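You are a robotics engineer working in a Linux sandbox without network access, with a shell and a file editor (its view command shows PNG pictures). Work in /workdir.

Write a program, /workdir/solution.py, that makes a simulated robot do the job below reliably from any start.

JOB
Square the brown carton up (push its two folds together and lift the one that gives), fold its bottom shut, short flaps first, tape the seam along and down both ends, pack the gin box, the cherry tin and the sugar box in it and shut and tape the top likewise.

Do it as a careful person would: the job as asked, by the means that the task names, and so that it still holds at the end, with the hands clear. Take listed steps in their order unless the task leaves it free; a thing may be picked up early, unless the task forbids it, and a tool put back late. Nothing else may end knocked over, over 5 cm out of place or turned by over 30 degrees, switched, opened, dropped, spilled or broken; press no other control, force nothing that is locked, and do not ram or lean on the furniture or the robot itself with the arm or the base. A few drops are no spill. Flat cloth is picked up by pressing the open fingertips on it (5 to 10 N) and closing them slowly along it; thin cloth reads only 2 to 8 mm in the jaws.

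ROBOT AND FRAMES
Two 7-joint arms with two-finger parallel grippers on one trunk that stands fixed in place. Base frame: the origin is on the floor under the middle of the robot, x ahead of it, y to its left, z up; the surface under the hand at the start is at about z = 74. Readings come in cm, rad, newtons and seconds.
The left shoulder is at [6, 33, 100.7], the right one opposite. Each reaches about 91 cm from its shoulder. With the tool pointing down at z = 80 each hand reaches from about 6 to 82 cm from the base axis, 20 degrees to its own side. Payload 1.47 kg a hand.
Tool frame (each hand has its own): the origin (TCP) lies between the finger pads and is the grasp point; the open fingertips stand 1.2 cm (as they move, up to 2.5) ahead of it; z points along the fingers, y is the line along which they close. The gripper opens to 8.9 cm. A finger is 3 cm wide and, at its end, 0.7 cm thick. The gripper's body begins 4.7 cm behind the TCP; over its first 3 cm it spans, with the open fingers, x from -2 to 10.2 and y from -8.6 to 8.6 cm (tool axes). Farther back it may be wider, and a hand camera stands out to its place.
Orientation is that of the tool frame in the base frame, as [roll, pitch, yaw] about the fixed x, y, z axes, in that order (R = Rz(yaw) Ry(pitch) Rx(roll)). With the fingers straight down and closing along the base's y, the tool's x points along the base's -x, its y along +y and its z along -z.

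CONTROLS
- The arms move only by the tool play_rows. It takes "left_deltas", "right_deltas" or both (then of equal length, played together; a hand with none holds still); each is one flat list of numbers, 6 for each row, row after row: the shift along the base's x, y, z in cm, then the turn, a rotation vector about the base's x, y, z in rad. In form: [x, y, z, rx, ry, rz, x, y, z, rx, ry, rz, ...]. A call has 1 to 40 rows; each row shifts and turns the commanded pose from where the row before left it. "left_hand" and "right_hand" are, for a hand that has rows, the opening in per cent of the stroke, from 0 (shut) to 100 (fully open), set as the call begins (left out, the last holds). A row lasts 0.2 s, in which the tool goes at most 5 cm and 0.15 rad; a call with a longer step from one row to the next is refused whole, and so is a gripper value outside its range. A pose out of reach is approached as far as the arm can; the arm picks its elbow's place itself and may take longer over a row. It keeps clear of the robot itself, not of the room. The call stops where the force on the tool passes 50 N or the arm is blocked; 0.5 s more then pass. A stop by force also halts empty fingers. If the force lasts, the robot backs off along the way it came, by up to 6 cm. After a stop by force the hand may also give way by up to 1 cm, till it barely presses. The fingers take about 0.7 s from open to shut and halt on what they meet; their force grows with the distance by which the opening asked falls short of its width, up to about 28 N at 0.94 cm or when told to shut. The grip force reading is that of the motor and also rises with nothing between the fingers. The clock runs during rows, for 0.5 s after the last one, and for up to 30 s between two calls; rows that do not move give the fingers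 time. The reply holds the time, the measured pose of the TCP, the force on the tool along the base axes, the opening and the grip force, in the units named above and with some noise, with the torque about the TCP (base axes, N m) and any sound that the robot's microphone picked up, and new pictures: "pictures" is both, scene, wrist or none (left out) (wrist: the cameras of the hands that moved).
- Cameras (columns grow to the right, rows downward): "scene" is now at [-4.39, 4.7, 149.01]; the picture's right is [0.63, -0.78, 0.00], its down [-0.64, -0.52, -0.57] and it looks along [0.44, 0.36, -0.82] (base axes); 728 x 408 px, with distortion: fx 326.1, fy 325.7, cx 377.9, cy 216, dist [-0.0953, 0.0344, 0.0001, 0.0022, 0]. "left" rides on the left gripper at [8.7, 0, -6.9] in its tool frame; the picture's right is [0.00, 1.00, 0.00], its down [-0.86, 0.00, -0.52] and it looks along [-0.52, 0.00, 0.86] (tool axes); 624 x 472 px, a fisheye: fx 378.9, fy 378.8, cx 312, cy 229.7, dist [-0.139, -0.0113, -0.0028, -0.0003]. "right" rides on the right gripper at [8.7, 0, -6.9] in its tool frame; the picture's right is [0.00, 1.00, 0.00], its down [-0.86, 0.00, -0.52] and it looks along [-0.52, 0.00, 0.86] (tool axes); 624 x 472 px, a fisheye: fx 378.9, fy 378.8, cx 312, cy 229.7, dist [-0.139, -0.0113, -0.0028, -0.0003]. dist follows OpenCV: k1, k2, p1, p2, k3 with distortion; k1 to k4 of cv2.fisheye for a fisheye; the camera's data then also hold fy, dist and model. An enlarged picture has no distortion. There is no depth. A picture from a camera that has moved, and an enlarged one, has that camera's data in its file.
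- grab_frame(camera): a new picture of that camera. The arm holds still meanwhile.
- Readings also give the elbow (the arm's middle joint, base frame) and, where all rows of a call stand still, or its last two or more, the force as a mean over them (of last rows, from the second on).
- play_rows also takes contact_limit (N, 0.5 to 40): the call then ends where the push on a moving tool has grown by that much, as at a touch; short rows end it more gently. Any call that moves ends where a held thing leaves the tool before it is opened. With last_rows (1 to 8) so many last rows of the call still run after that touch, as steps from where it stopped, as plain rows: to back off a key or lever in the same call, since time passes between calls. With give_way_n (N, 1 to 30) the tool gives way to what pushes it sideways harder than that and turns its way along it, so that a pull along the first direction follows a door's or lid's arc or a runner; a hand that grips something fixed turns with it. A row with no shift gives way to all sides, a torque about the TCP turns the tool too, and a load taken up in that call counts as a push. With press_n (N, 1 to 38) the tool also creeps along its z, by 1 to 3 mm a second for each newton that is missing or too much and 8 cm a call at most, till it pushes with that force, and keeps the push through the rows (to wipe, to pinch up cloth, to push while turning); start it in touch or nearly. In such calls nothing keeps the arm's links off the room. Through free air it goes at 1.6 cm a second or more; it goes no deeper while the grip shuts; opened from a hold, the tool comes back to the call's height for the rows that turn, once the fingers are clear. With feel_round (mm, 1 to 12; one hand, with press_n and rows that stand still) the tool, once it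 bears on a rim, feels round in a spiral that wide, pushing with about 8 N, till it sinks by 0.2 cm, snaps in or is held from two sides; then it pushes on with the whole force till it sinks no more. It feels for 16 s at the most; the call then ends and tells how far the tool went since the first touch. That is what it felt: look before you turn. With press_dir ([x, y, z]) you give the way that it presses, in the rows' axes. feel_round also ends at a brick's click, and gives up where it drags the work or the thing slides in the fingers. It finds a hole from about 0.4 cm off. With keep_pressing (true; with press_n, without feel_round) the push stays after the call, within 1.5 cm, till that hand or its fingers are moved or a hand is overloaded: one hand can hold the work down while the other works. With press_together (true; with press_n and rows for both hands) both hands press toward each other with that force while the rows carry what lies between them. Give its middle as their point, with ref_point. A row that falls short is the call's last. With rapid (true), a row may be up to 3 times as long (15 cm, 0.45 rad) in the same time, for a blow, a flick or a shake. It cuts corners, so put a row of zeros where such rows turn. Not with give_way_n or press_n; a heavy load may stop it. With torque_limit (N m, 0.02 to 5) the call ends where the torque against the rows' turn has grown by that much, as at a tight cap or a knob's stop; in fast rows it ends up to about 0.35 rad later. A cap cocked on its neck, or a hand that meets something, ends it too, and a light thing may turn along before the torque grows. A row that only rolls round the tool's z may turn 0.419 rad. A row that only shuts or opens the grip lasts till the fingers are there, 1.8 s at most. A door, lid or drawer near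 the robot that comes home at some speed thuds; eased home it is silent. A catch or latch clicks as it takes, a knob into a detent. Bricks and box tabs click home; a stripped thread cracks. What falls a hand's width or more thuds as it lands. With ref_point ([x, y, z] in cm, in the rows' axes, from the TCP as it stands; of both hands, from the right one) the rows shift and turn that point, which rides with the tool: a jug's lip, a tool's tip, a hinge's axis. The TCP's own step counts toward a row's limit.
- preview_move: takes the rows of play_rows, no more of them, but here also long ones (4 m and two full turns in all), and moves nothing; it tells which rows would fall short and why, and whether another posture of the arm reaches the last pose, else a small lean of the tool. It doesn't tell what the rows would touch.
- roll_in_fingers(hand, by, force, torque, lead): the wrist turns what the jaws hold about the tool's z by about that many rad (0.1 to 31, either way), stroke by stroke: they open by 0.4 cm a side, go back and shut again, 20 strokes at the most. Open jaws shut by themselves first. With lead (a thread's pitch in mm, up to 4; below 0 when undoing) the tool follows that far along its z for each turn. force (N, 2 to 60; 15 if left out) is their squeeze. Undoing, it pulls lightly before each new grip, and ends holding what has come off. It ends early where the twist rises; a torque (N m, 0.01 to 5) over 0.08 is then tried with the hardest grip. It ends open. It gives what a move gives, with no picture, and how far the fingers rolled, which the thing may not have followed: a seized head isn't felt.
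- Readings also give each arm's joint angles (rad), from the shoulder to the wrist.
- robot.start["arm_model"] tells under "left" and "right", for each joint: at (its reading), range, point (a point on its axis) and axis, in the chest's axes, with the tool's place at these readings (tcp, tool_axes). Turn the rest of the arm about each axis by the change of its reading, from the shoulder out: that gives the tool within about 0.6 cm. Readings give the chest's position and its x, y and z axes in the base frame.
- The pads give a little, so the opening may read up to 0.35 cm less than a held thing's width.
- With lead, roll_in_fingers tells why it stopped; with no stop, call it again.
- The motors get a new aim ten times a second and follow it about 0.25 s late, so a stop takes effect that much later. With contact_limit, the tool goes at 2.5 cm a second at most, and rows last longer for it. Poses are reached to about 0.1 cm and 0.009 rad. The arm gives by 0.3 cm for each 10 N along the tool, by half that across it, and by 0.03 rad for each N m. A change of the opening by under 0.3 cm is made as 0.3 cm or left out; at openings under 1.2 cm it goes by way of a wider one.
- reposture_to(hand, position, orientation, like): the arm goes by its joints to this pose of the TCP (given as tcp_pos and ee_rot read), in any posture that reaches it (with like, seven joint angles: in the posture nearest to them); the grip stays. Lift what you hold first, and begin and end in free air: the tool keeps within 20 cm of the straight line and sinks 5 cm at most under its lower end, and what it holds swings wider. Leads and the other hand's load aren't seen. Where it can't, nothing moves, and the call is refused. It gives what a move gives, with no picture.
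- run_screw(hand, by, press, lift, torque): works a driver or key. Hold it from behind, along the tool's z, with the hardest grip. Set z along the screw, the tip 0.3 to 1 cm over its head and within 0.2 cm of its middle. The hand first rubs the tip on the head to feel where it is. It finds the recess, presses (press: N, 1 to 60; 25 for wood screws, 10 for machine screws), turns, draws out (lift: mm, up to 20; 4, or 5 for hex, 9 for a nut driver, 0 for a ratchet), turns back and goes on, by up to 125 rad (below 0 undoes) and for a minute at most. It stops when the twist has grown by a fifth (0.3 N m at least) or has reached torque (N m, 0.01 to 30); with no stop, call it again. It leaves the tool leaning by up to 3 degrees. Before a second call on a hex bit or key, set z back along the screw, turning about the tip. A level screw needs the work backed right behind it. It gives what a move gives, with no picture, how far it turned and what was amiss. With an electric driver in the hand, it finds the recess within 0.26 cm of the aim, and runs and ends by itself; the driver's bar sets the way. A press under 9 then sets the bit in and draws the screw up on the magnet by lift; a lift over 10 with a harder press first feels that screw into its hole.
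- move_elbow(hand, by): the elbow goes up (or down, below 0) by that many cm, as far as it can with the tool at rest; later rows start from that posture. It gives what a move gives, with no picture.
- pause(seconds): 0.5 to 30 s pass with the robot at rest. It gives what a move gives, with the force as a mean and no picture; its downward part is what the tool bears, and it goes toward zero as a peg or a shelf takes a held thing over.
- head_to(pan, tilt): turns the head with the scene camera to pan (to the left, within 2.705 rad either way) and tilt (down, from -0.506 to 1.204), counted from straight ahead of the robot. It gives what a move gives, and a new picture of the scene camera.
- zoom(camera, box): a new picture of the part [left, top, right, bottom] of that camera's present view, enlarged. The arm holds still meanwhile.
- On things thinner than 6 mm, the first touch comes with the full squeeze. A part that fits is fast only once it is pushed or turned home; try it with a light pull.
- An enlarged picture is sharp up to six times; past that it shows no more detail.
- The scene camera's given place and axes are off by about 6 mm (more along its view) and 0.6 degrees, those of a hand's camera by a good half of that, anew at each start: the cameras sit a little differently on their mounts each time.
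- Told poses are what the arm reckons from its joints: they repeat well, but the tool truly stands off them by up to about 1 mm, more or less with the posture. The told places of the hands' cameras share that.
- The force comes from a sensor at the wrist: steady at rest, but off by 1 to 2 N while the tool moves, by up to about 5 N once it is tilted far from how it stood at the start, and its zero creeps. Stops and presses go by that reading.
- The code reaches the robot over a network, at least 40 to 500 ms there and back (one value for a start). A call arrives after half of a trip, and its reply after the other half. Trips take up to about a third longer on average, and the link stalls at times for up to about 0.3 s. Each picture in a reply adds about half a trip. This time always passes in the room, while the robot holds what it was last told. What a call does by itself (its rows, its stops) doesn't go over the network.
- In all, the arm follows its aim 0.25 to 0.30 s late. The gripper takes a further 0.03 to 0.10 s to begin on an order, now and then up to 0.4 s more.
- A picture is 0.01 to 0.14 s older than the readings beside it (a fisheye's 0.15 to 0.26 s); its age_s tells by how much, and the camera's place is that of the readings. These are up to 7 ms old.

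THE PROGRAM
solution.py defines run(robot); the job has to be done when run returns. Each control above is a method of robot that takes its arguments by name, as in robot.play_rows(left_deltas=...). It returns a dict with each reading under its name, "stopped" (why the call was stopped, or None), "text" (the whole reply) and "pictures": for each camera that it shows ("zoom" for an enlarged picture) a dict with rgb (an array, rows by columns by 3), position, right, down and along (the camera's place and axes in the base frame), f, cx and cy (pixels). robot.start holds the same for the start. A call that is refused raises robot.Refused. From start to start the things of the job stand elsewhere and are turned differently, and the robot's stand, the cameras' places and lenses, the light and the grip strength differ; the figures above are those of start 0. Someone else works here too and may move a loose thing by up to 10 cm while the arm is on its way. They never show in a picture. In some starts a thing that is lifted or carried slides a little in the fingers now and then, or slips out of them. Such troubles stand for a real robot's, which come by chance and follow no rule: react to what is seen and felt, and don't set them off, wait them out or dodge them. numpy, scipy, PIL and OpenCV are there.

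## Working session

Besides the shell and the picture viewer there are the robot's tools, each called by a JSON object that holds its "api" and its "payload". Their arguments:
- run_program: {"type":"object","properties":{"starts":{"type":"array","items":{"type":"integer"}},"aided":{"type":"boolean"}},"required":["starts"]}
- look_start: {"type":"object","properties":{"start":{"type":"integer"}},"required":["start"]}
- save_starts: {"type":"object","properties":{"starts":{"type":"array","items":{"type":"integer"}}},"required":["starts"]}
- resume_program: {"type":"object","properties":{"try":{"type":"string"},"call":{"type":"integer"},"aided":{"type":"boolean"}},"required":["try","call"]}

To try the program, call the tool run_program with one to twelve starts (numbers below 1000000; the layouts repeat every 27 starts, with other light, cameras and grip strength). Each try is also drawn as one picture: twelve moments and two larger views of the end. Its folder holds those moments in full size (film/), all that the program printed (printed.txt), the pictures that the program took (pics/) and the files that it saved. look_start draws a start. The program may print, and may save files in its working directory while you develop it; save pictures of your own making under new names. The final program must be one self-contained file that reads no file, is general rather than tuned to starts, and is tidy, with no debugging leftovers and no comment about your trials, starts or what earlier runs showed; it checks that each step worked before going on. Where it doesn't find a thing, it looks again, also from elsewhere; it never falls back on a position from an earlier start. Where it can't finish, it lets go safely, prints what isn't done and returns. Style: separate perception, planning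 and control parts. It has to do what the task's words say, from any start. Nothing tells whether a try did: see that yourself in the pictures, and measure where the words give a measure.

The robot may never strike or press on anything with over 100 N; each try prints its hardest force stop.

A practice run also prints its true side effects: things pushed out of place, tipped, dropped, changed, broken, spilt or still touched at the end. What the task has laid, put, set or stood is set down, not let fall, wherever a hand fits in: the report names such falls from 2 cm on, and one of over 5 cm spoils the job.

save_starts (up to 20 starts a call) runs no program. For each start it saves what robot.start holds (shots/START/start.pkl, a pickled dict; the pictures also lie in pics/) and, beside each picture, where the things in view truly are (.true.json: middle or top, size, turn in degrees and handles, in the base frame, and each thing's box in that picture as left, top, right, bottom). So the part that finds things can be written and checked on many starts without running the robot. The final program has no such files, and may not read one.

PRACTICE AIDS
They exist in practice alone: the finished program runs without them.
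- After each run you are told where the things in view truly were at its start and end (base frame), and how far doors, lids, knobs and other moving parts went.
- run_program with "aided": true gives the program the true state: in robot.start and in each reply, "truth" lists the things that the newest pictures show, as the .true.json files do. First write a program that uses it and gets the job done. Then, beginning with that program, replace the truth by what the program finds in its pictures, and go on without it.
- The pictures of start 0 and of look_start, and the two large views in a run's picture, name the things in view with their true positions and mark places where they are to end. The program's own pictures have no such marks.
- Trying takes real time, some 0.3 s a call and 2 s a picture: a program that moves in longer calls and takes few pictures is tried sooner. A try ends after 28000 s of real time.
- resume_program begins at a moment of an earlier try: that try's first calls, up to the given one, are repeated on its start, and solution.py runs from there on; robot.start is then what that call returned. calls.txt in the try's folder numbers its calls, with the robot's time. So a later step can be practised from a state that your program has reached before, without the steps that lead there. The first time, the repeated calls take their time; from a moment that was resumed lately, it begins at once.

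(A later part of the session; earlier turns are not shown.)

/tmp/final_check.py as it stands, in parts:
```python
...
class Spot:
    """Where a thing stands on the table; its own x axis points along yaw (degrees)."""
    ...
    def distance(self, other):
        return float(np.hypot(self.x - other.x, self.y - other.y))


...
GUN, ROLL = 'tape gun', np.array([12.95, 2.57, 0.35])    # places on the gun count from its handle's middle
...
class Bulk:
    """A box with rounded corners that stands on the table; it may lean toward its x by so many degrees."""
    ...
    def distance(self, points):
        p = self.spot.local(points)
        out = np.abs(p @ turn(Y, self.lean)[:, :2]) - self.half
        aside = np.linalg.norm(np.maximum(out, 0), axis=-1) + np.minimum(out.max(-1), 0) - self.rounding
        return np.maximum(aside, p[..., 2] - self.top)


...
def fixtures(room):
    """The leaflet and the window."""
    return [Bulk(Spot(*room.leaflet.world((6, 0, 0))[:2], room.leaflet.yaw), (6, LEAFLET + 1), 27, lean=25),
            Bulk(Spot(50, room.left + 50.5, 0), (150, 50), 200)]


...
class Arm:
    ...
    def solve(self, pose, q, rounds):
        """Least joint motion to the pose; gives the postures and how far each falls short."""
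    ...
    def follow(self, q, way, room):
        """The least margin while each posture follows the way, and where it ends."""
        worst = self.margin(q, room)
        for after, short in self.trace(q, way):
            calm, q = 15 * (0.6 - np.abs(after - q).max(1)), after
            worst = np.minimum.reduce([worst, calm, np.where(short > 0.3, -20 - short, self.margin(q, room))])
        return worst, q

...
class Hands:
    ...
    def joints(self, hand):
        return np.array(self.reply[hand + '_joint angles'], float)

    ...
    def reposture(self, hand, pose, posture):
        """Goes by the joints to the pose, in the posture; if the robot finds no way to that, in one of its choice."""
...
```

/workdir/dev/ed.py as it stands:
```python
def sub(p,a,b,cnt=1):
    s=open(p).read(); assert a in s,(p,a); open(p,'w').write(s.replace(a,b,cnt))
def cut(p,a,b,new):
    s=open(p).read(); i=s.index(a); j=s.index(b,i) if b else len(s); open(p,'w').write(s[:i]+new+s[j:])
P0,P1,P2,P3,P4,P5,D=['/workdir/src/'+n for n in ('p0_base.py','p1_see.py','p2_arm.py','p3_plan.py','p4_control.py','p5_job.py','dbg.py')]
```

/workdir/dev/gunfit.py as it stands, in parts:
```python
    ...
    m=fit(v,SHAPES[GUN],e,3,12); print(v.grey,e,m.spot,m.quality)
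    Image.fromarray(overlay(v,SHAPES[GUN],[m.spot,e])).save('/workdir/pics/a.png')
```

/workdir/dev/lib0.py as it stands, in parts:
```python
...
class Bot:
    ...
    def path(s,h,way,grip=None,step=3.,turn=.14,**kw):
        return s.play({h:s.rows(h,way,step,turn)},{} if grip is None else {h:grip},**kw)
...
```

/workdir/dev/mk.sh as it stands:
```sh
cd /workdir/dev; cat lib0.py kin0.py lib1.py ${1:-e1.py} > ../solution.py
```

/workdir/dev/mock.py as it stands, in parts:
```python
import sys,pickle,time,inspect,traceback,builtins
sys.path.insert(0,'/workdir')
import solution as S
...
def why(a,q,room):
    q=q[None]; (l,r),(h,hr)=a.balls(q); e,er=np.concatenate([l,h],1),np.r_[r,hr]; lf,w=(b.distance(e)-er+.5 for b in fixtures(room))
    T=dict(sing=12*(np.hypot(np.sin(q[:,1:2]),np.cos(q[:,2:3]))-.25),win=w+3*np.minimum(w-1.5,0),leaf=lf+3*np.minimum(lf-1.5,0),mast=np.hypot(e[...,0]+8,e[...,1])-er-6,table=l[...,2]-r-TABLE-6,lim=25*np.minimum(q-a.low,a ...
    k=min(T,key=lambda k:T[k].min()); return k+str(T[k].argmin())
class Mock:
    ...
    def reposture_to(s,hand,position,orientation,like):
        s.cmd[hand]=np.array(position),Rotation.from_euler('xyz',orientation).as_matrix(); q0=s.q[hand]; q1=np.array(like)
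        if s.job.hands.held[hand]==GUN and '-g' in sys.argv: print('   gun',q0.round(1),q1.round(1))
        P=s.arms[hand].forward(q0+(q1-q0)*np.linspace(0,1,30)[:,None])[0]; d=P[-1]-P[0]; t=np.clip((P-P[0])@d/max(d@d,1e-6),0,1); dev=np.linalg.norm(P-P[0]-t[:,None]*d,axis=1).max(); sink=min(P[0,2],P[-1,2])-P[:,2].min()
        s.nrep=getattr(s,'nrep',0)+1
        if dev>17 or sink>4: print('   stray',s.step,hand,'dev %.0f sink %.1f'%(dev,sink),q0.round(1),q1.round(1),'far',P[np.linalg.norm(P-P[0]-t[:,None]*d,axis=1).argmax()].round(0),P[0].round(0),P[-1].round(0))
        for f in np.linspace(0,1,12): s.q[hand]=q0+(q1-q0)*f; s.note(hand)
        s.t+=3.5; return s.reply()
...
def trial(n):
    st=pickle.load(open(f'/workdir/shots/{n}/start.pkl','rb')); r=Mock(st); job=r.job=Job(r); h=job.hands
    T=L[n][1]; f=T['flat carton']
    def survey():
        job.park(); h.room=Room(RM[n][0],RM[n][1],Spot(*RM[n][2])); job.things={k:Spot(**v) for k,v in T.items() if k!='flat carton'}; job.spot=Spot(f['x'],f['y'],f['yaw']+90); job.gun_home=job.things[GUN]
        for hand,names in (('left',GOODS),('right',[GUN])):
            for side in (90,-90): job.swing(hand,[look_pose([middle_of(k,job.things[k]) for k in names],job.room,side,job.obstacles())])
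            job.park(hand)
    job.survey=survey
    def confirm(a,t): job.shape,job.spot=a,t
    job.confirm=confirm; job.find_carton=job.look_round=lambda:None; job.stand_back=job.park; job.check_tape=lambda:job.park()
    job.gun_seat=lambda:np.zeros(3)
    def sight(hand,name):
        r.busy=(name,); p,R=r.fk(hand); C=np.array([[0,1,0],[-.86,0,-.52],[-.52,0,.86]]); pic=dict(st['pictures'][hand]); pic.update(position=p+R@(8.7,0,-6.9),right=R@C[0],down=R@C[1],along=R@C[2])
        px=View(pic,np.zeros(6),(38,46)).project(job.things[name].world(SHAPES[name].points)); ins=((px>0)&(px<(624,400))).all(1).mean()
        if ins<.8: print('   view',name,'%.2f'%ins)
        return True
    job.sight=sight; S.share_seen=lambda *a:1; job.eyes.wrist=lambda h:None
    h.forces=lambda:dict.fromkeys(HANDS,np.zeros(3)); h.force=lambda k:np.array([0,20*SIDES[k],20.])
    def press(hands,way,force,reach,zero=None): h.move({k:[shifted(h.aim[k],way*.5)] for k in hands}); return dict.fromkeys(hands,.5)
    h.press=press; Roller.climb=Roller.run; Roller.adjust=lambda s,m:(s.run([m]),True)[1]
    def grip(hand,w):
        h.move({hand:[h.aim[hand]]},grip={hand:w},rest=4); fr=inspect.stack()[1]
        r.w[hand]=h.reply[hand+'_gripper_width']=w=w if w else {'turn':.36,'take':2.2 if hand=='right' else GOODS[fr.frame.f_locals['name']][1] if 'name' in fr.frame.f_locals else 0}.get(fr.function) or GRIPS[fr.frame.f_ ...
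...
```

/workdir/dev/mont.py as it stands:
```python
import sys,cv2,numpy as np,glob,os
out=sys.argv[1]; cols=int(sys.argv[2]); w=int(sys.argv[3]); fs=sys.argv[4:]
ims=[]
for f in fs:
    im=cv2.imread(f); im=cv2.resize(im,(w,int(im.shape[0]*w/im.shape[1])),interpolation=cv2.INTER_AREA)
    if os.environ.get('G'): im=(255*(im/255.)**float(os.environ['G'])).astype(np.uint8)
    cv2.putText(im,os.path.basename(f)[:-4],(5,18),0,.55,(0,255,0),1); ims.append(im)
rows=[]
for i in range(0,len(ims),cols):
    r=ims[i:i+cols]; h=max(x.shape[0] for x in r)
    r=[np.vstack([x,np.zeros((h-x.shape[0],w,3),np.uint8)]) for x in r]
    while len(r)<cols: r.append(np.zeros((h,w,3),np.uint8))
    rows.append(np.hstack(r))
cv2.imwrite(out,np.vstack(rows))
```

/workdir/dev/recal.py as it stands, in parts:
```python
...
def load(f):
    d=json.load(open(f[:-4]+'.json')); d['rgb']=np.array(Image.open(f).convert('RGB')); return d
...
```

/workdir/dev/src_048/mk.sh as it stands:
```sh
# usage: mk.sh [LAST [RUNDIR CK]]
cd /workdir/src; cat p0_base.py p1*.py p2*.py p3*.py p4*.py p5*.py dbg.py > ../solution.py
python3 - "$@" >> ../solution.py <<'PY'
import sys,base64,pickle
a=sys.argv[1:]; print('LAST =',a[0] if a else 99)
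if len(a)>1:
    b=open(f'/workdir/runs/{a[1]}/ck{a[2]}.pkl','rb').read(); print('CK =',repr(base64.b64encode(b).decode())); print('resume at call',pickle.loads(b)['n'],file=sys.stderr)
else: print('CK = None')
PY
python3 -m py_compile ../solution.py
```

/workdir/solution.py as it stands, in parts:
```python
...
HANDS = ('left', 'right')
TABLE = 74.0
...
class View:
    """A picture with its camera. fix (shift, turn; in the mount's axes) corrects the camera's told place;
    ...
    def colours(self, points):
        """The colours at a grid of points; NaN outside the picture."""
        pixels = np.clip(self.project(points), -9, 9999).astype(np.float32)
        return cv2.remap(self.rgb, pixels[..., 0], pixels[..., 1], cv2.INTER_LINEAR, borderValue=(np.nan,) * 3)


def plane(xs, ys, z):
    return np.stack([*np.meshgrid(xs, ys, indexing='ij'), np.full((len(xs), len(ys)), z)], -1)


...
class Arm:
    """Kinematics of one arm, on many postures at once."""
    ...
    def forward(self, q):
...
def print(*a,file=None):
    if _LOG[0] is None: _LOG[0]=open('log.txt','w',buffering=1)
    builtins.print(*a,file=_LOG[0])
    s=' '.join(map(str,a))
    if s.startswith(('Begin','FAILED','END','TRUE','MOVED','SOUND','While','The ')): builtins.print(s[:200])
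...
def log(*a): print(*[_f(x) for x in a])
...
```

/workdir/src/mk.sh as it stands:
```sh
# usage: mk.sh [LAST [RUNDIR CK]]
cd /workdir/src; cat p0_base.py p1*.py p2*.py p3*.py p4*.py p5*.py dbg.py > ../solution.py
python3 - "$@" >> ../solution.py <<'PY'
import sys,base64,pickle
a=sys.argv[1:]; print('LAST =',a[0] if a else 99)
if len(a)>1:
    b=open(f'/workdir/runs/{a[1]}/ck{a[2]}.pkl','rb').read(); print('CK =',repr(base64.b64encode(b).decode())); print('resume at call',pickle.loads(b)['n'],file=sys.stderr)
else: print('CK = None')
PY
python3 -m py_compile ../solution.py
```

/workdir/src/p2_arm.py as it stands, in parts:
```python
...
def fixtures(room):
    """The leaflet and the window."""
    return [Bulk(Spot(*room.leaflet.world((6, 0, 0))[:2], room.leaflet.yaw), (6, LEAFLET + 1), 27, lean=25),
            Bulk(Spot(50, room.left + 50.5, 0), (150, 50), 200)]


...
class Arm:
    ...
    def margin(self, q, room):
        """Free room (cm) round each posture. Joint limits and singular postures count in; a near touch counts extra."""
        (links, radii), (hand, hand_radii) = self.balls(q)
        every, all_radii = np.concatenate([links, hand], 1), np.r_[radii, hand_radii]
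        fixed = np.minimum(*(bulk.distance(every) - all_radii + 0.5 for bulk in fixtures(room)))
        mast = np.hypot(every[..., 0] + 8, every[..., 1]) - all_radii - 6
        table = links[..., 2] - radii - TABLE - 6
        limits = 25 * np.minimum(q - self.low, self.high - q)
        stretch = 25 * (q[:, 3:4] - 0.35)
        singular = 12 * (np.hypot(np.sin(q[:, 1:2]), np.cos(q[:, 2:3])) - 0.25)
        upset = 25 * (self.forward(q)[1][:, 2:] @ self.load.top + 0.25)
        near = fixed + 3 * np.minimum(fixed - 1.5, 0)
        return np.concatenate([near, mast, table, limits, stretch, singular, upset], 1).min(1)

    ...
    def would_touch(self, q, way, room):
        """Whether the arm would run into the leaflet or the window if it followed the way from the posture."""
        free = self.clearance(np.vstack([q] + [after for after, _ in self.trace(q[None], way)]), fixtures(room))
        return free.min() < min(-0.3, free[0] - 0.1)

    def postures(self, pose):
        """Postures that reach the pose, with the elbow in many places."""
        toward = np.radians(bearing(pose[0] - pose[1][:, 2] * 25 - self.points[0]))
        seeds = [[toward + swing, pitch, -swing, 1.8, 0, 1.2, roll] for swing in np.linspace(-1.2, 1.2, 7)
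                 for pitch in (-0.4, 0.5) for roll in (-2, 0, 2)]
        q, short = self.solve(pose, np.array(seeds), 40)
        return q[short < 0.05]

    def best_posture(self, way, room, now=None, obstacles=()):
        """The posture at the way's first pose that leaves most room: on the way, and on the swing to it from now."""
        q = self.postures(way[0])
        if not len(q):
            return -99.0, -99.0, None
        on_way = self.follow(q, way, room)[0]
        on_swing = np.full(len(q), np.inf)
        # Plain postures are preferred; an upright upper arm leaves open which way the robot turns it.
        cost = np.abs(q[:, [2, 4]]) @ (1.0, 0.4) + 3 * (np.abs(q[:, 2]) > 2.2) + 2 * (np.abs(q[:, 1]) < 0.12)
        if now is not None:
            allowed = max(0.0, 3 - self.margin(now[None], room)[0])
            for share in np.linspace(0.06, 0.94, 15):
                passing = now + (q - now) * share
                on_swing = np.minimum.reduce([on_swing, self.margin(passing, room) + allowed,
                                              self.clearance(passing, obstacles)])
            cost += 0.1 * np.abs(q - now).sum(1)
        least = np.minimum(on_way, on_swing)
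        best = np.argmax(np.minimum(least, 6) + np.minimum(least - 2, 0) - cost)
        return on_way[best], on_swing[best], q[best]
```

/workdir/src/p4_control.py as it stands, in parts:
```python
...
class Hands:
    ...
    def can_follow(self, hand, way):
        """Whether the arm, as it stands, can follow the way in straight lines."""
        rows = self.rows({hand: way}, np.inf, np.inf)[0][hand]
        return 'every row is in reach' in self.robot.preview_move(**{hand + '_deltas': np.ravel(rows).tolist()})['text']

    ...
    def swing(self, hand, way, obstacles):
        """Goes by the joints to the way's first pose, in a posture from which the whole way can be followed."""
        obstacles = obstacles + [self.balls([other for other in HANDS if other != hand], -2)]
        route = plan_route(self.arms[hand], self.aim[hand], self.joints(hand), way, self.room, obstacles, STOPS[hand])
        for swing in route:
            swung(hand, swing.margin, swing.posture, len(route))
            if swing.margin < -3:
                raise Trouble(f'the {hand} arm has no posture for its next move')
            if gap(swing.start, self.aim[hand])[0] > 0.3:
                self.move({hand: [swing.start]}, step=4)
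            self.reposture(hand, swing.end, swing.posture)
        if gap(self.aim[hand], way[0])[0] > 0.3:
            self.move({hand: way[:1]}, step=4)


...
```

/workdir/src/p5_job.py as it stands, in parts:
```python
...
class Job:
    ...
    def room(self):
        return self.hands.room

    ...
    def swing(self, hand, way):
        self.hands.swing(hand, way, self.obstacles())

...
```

```bash
cd /workdir; cat > /tmp/ref.py <<'EOF'
import sys,pickle,glob,re; sys.path.insert(0,'/workdir')
from solution import *
from builtins import print
st=pickle.load(open('/workdir/shots/11/start.pkl','rb')); A={h:Arm(st,h) for h in HANDS}
for f in sorted(glob.glob('/workdir/runs/0[5-7]*/log.txt')):
    for l in open(f):
        m=re.match(r'The posture was refused (\w+) \[(.*?)\] \[(.*?)\]',l)
        if m:
            q0,q1=(np.array(m[i].split(),float) for i in (2,3)); P=A[m[1]].forward(np.linspace(q0,q1,30))[0]; C=np.linspace(P[0],P[-1],30)
            print(f[14:26],m[1],'same %.0f seg %.0f sink %.1f'%(np.linalg.norm(P-C,axis=1).max(),np.linalg.norm(P[:,None]-C,axis=-1).min(1).max(),min(P[0,2],P[-1,2])-P[:,2].min()))
EOF
python3 /tmp/ref.py; cat > /tmp/wall.py <<'EOF'
import sys,pickle,glob,re,json; sys.path.insert(0,'/workdir')
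from solution import *
from builtins import print
from PIL import Image
T=[]
for n in (63,65,68,72):
    d=f'/workdir/runs/072_start{n}/'; ck=pickle.load(open(d+'ck0.pkl','rb')); j=json.load(open(d+'pics/028_scene.json')) if glob.glob(d+'pics/028_scene.json') else None
    f=sorted(glob.glob(d+'pics/0[23]*_scene.png'))[0]; j=json.load(open(f[:-3]+'json'))
    pic=dict(ck['wide'],rgb=np.array(Image.open(f).convert('RGB'))); r=ck['room']; v=View(pic,ck['fix']['scene'],r[:2])
    xs=r[0]+np.arange(90,-10,-0.33); ys=r[1]-np.arange(-5,140,0.33); im=np.nan_to_num(v.colours(plane(xs,ys,TABLE))*1.5).clip(0,255).astype(np.uint8).copy()
    for k in range(0,91,10): cv2.line(im,(0,int((90-k)/.33)),(20,int((90-k)/.33)),(255,255,0),1); cv2.putText(im,str(k),(22,int((90-k)/.33)+4),0,.35,(255,255,0))
    T.append(im); print(n,r)
Image.fromarray(np.vstack([np.hstack(T[:2]),np.hstack(T[2:])])).save('/workdir/pics/a.png')
EOF
python3 /tmp/wall.py
```

```text
051_start1/l right same 7 seg 7 sink 0.0
051_start22/ right same 2 seg 2 sink 0.0
051_start22/ right same 5 seg 4 sink 0.0
052_start8/l right same 22 seg 22 sink 0.0
052_start8/l right same 22 seg 22 sink 0.0
057_start2/l left same 14 seg 14 sink 0.0
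058_start18/ right same 9 seg 8 sink 5.7
058_start24/ right same 27 seg 27 sink 0.0
058_start26/ left same 11 seg 11 sink 0.0
063_start18/ right same 3 seg 3 sink 0.0
063_start4/l right same 6 seg 6 sink 0.0
067_start31/ right same 6 seg 5 sink 0.0
067_start32/ left same 12 seg 12 sink 0.0
067_start33/ right same 16 seg 15 sink 0.0
067_start33/ right same 16 seg 15 sink 0.0
067_start33/ right same 9 seg 9 sink 0.0
067_start33/ right same 16 seg 15 sink 0.0
069_start43/ right same 21 seg 20 sink 0.0
069_start45/ right same 33 seg 29 sink 0.0
069_start45/ right same 33 seg 29 sink 0.0
069_start49/ right same 12 seg 11 sink 0.0
070_start58/ right same 7 seg 7 sink 0.0
070_start59/ left same 12 seg 12 sink 0.0
071_start14/ right same 12 seg 10 sink 0.0
071_start14/ right same 19 seg 17 sink 0.0
071_start25/ right same 20 seg 20 sink 0.0
072_start63/ left same 16 seg 16 sink 0.0
072_start72/ right same 27 seg 23 sink 0.0
63 (42.25, 46.25, (np.float64(90.75), np.float64(5.25), -3))
65 (37.75, 51.25, (np.float64(83.0), np.float64(11.5), 2))
68 (47.0, 51.25, (np.float64(95.375), np.float64(13.5), -3))
72 (18.5, 61.25, (np.float64(66.5), np.float64(17.125), 1))
```

View /workdir/pics/a.png

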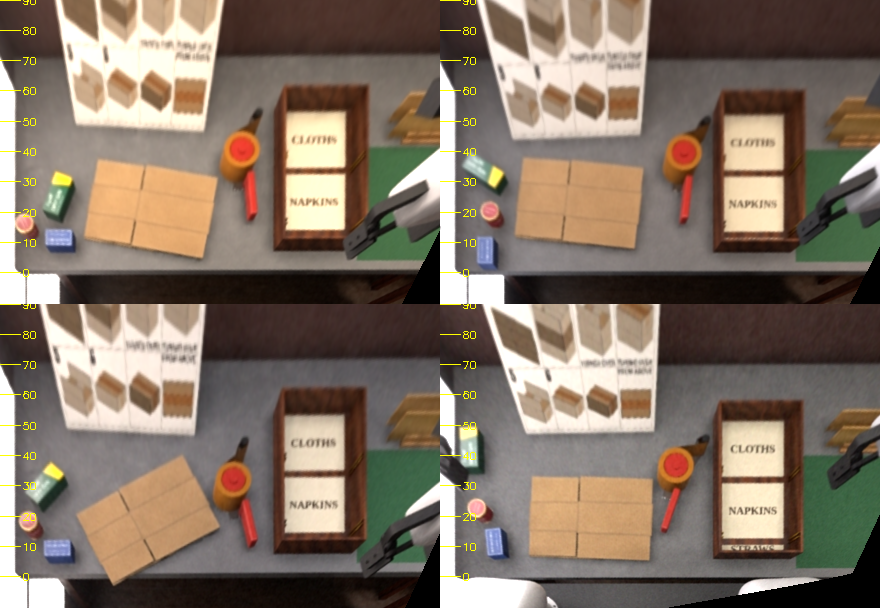

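```bash
cd /workdir; cp -r src /tmp/src_1330; cat > /tmp/e3.py <<'EOF'
exec(open('/workdir/dev/ed.py').read())
sub(P2,'''    """The leaflet and the window."""''','''    """The leaflet, the window and the wall behind the table."""''')
sub(P2,"""            Bulk(Spot(50, room.left + 50.5, 0), (150, 50), 200)]""","""            Bulk(Spot(50, room.left + 50.5, 0), (150, 50), 200), Bulk(Spot(room.front + 119, 0, 0), (50, 200), 200)]""")
sub(P2,"fixed = np.minimum(*(bulk.distance(every) - all_radii + 0.5 for bulk in fixtures(room)))","fixed = np.min([bulk.distance(every) for bulk in fixtures(room)], 0) - all_radii + 0.5")
sub(P2,'"""Whether the arm would run into the leaflet or the window if','"""Whether the arm would run into one of the fixtures if')
sub(P2,"""        seeds = [[toward + swing, pitch, -swing, 1.8, 0, 1.2, roll] for swing in np.linspace(-1.2, 1.2, 7)
                 for pitch in (-0.4, 0.5) for roll in (-2, 0, 2)]
        q, short = self.solve(pose, np.array(seeds), 40)
        return q[short < 0.05]
""","""        seeds = [[toward + swing, pitch, -swing, 1.8, 0, 1.2, roll] for swing in np.linspace(-1.2, 1.2, 7)
                 for pitch in (-0.4, 0.5) for roll in (-2, 0, 2)]
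        q, short = self.solve(pose, np.array(seeds), 40)
        overturned = q[np.abs(q[:, 4]) > 2]
        if len(overturned):
            righted = overturned * (1, 1, 1, 1, 1, -1, 1) - np.pi * np.sign(overturned) * (0, 0, 0, 0, 1, 0, 1)
            q, short = self.solve(pose, np.vstack([q, righted]), 20)
        return q[short < 0.05]

    def pose(self, q):
        place, tool, _, _ = self.forward(q[None])
        return place[0], tool[0]

    def strays(self, start, end):
        \"\"\"Whether the tool leaves the straight line by more than the robot allows, if the joints turn evenly.\"\"\"
        path = self.forward(np.linspace(start, end, 20))[0]
        aside = np.linalg.norm(path - np.linspace(path[0], path[-1], 20), axis=1).max()
        return aside > 16 or min(path[0, 2], path[-1, 2]) - path[:, 2].min() > 3.5

    def stations(self, start, end):
        \"\"\"Postures between the two, so close that the robot takes no way of its own from one to the next.\"\"\"
        for count in range(1, 7):
            q = np.linspace(start, end, count + 1)
            if not any(self.strays(a, b) for a, b in zip(q, q[1:])):
                break
        return q[1:-1]
""")
sub(P2,"""        on_way = self.follow(q, way, room)[0]
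""","""        on_way, last = self.follow(q, way, room)
""")
sub(P2,"""        cost = np.abs(q[:, [2, 4]]) @ (1.0, 0.4) + 3 * (np.abs(q[:, 2]) > 2.2) + 2 * (np.abs(q[:, 1]) < 0.12)
""","""        cost = np.abs(q[:, [2, 4]]) @ (1.0, 0.4) + 3 * (np.abs(q[:, 2]) > 2.2) + 2 * (np.abs(q[:, 1]) < 0.12)
        cost += np.abs(last[:, 4]) > 2
""")
sub(P4,"""            self.reposture(hand, swing.end, swing.posture)
""","""            for station in self.arms[hand].stations(self.joints(hand), swing.posture):
                self.reposture(hand, self.arms[hand].pose(station), station)
            self.reposture(hand, swing.end, swing.posture)
""")
sub(P4,"""        rows = self.rows({hand: way}, np.inf, np.inf)[0][hand]
        return 'every""","""        if self.arms[hand].follow(self.joints(hand)[None], [self.aim[hand]] + way, self.room)[0][0] < -1:
            return False
        rows = self.rows({hand: way}, np.inf, np.inf)[0][hand]
        return 'every""")
p='/workdir/dev/mock.py'
sub(p,"lf,w=(b.distance(e)-er+.5 for b in fixtures(room))","lf,w=(b.distance(e)-er+.5 for b in fixtures(room)[:2])")
sub(p,"        if dev>17 or sink>4:","        if '-g' in sys.argv and s.job.hands.held[hand]==GUN: print('   gun swing',s.step,'dev %.0f'%dev)\n        if dev>17 or sink>4:")
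sub(p,"        if s.job.hands.held[hand]==GUN and '-g' in sys.argv: print('   gun',q0.round(1),q1.round(1))\n","")
sub(p,"    job.survey=survey\n","""    job.survey=survey
    for hd in HANDS:
        def st_(a,b,o=h.arms[hd].stations,hd=hd):
            q=o(a,b)
            if len(q): print('   split',r.step,hd[0],len(q)+1,a.round(1),b.round(1))
            return q
        h.arms[hd].stations=st_
""")
EOF
python3 /tmp/e3.py; sh src/mk.sh; export OMP_NUM_THREADS=1; (python3 dev/mock.py -g 0 11 > /tmp/m0.txt 2>&1 & python3 dev/mock.py -g 17 26 > /tmp/m1.txt 2>&1; wait); cat /tmp/m0.txt /tmp/m1.txt | sed 's/  */ /g; s/\[ /[/g' | cut -c1-200
```

```text
start 0 front 28 left 59 back 78
 split 3 r 3 [0.5 0.7 -0.3 1.2 -2.4 -1.5 -1.4] [-0.8 -1. 0.3 2.2 0.3 2. -0.8]
 split 4 r 2 [0.7 0.2 0.1 1.7 0.1 1.2 2.3] [-1.3 -0.6 1.8 1.4 0.6 1.6 2.2]
 split 6 r 2 [0. -0.9 -0. 2.2 -0. 1.9 -0.2] [-0.3 -0. 0.8 2.5 -1.6 0.4 2.2]
 split 8 l 2 [0.1 -0.9 0. 2.2 0. 1.9 -0.2] [-0.5 -0.7 0.8 2.7 2.1 0.6 -0. ]
 split 8 r 2 [0.2 -0. 0.2 2.5 -1.6 0.5 2.2] [-0.2 -0.9 0.1 2.2 0.1 1.9 -0.4]
 split 9 r 2 [0.9 0.6 -0.7 1.5 0.9 1.6 1.8] [2.3 0.2 -1.4 2.6 0.6 -0.5 1.7]
 drag gin box (54.7 52.9 -89.8) (54.5 47.2 -89.8)
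 split 15 r 2 [-1.3 -0.7 1.7 1.8 0.9 1.3 1.8] [1. 0.3 -0.1 1.6 0. 1.2 2.5]
 split 20 r 2 [0.6 -0. -0.1 2.5 -1.6 0.5 2.2] [0. -0.9 -0. 2.2 -0. 1.9 -0.2]
 sim 741 cpu 30 repostures 69
start 11 front 38 left 53 back 83
 split 3 r 2 [0.2 0.7 0. 1. -2.7 -1.7 -1.3] [-1.2 -0.5 1.3 1.8 0.7 1.6 1.6]
 3 fold_short_flaps (47.0 6.8 0.0) r=0.0 lim5/play
 split 6 r 2 [0. -0.9 -0. 2.2 -0. 1.9 -0.2] [0.3 0.3 -0.3 2.1 -1.9 0.1 2.1]
 gun swing 7 dev 4
 split 9 l 2 [0. 0.8 -0.2 1. 0.6 2.5 1.8] [-0.4 -0.9 0.4 2.8 1.6 0.6 0.3]
 split 9 r 2 [0.2 0.8 0. 0.8 0.9 2.3 2.4] [0.4 -0.3 0.5 2.5 1.3 -0.3 0.9]
 split 18 r 2 [1.4 -1.2 -0.4 2.1 -0.4 2.2 0.7] [0.3 0.3 -0.3 2.1 -1.9 0.1 2.1]
 split 20 r 2 [2.5 -1. -1.8 2. 1.1 -1.1 -1.4] [0.5 -1. -0.2 2.2 -0.2 1.9 0.1]
 sim 712 cpu 26 repostures 63
start 17 front 32 left 51 back 78
 gun swing 7 dev 4
 split 9 l 2 [-0.1 0.8 0. 0.9 0.6 2.5 2.1] [0. -0.8 0.2 2.7 1.4 0.3 0.4]
 split 9 r 2 [0.2 0.8 -0.1 1. 0.8 2.2 2.2] [0.2 -0.4 0.4 2.7 0. -0.3 2. ]
 drag gin box (72.3 42.9 -74.7) (72.5 38.8 -74.7)
 split 18 r 2 [1.4 -1.2 -0.4 2.1 -0.4 2.2 0.7] [-0.4 -0.3 0.8 2.7 0.8 -0.1 -0.3]
 19 return_gun (50.0 6.0 1.2) r=-0.1 sing0/play
 sim 713 cpu 28 repostures 61
start 26 front 31 left 52 back 80
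 split 4 r 2 [-1.2 -0.6 1.5 1.8 0.8 1.4 1.7] [1.6 0.1 -0.7 1.7 0.1 1.4 2.4]
 split 6 r 2 [-0. -0.9 0. 2.2 0. 1.9 -0.3] [-1.3 -0.6 1.5 2.8 -0.6 -0.5 1.1]
 split 9 l 2 [-0. 0.8 -0.2 0.8 0.7 2.6 2. ] [0. -0.8 0.2 2.7 1.4 0.4 0.4]
 split 9 r 3 [0.3 0.9 -0.1 1. 0.8 2.1 2.1] [1. -0.3 -0.4 2.5 -2.5 0.2 -2.1]
 split 10 r 3 [0.4 1. -0.1 1. -2.5 -1.5 -1.3] [-0.8 -1. 0.3 2.2 0.3 2. -0.8]
 drag gin box (70.7 44.9 46.5) (73.2 42.5 46.5)
 split 18 r 2 [1.4 -1.2 -0.4 2.1 -0.4 2.2 0.7] [-1.3 -0.5 1.5 2.8 -0.3 -0.4 0.8]
 split 20 r 2 [2.4 -0.7 -1.7 2.6 1.1 -1.1 -0.9] [0. -0.9 -0. 2.2 -0. 1.9 -0.2]
 sim 711 cpu 29 repostures 65
```

```bash
cd /workdir; cat dev/exp_tug.py; ls runs/072_start71/pics/*right.png | tr '\n' ' '; python3 dev/mont.py pics/a.png 3 420 $(ls runs/072_start71/pics/*right.png | tail -5) $(ls runs/072_start71/pics/*zoom.png | tail -1)
```

```text
def EXP(job):
    job.park(); room,home=job.room,job.gun_home; layout=partial(gun_layout,home,room); hands=job.hands
    print('== flip'); job.move_gun(RIGHT_SIDE_UP,ON_EDGE,[layout(30)],[(1,45,0)]); job.park()
    [m]=job.look([(ON_EDGE,job.things[GUN])],4,15); log('on edge',job.things[GUN],m.spot,m.quality); job.things[GUN]=m.spot
    V=[(135,-4,0),(108,-4,0),(180,-9,10),(108,0,0),(135,2,0),(112,-5,0)]
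    k=int(round(room.front))%len(V); log('variant',k,V[k])
    roll,dy,yaw=V[k]
    odd=Gun(turn(X,roll),4.0,GUN_PARTS)
    job.move_gun(ON_EDGE,odd,[Spot(min(home.x+2,56),home.y+dy,yaw)],[(-1,45,0)]); job.park(); snap(job); job.things[GUN]=job.gun_home
    job.gun_misses=2*(k==2)
    print('== rescue'); job.achieve(job.return_gun); snap(job)
runs/072_start71/pics/000_right.png runs/072_start71/pics/019_right.png runs/072_start71/pics/023_right.png runs/072_start71/pics/136_right.png runs/072_start71/pics/149_right.png runs/072_start71/pics/162_right.png runs/072_start71/pics/179_right.png runs/072_start71/pics/203_right.png runs/072_start71/pics/217_right.png runs/072_start71/pics/226_right.png 
```

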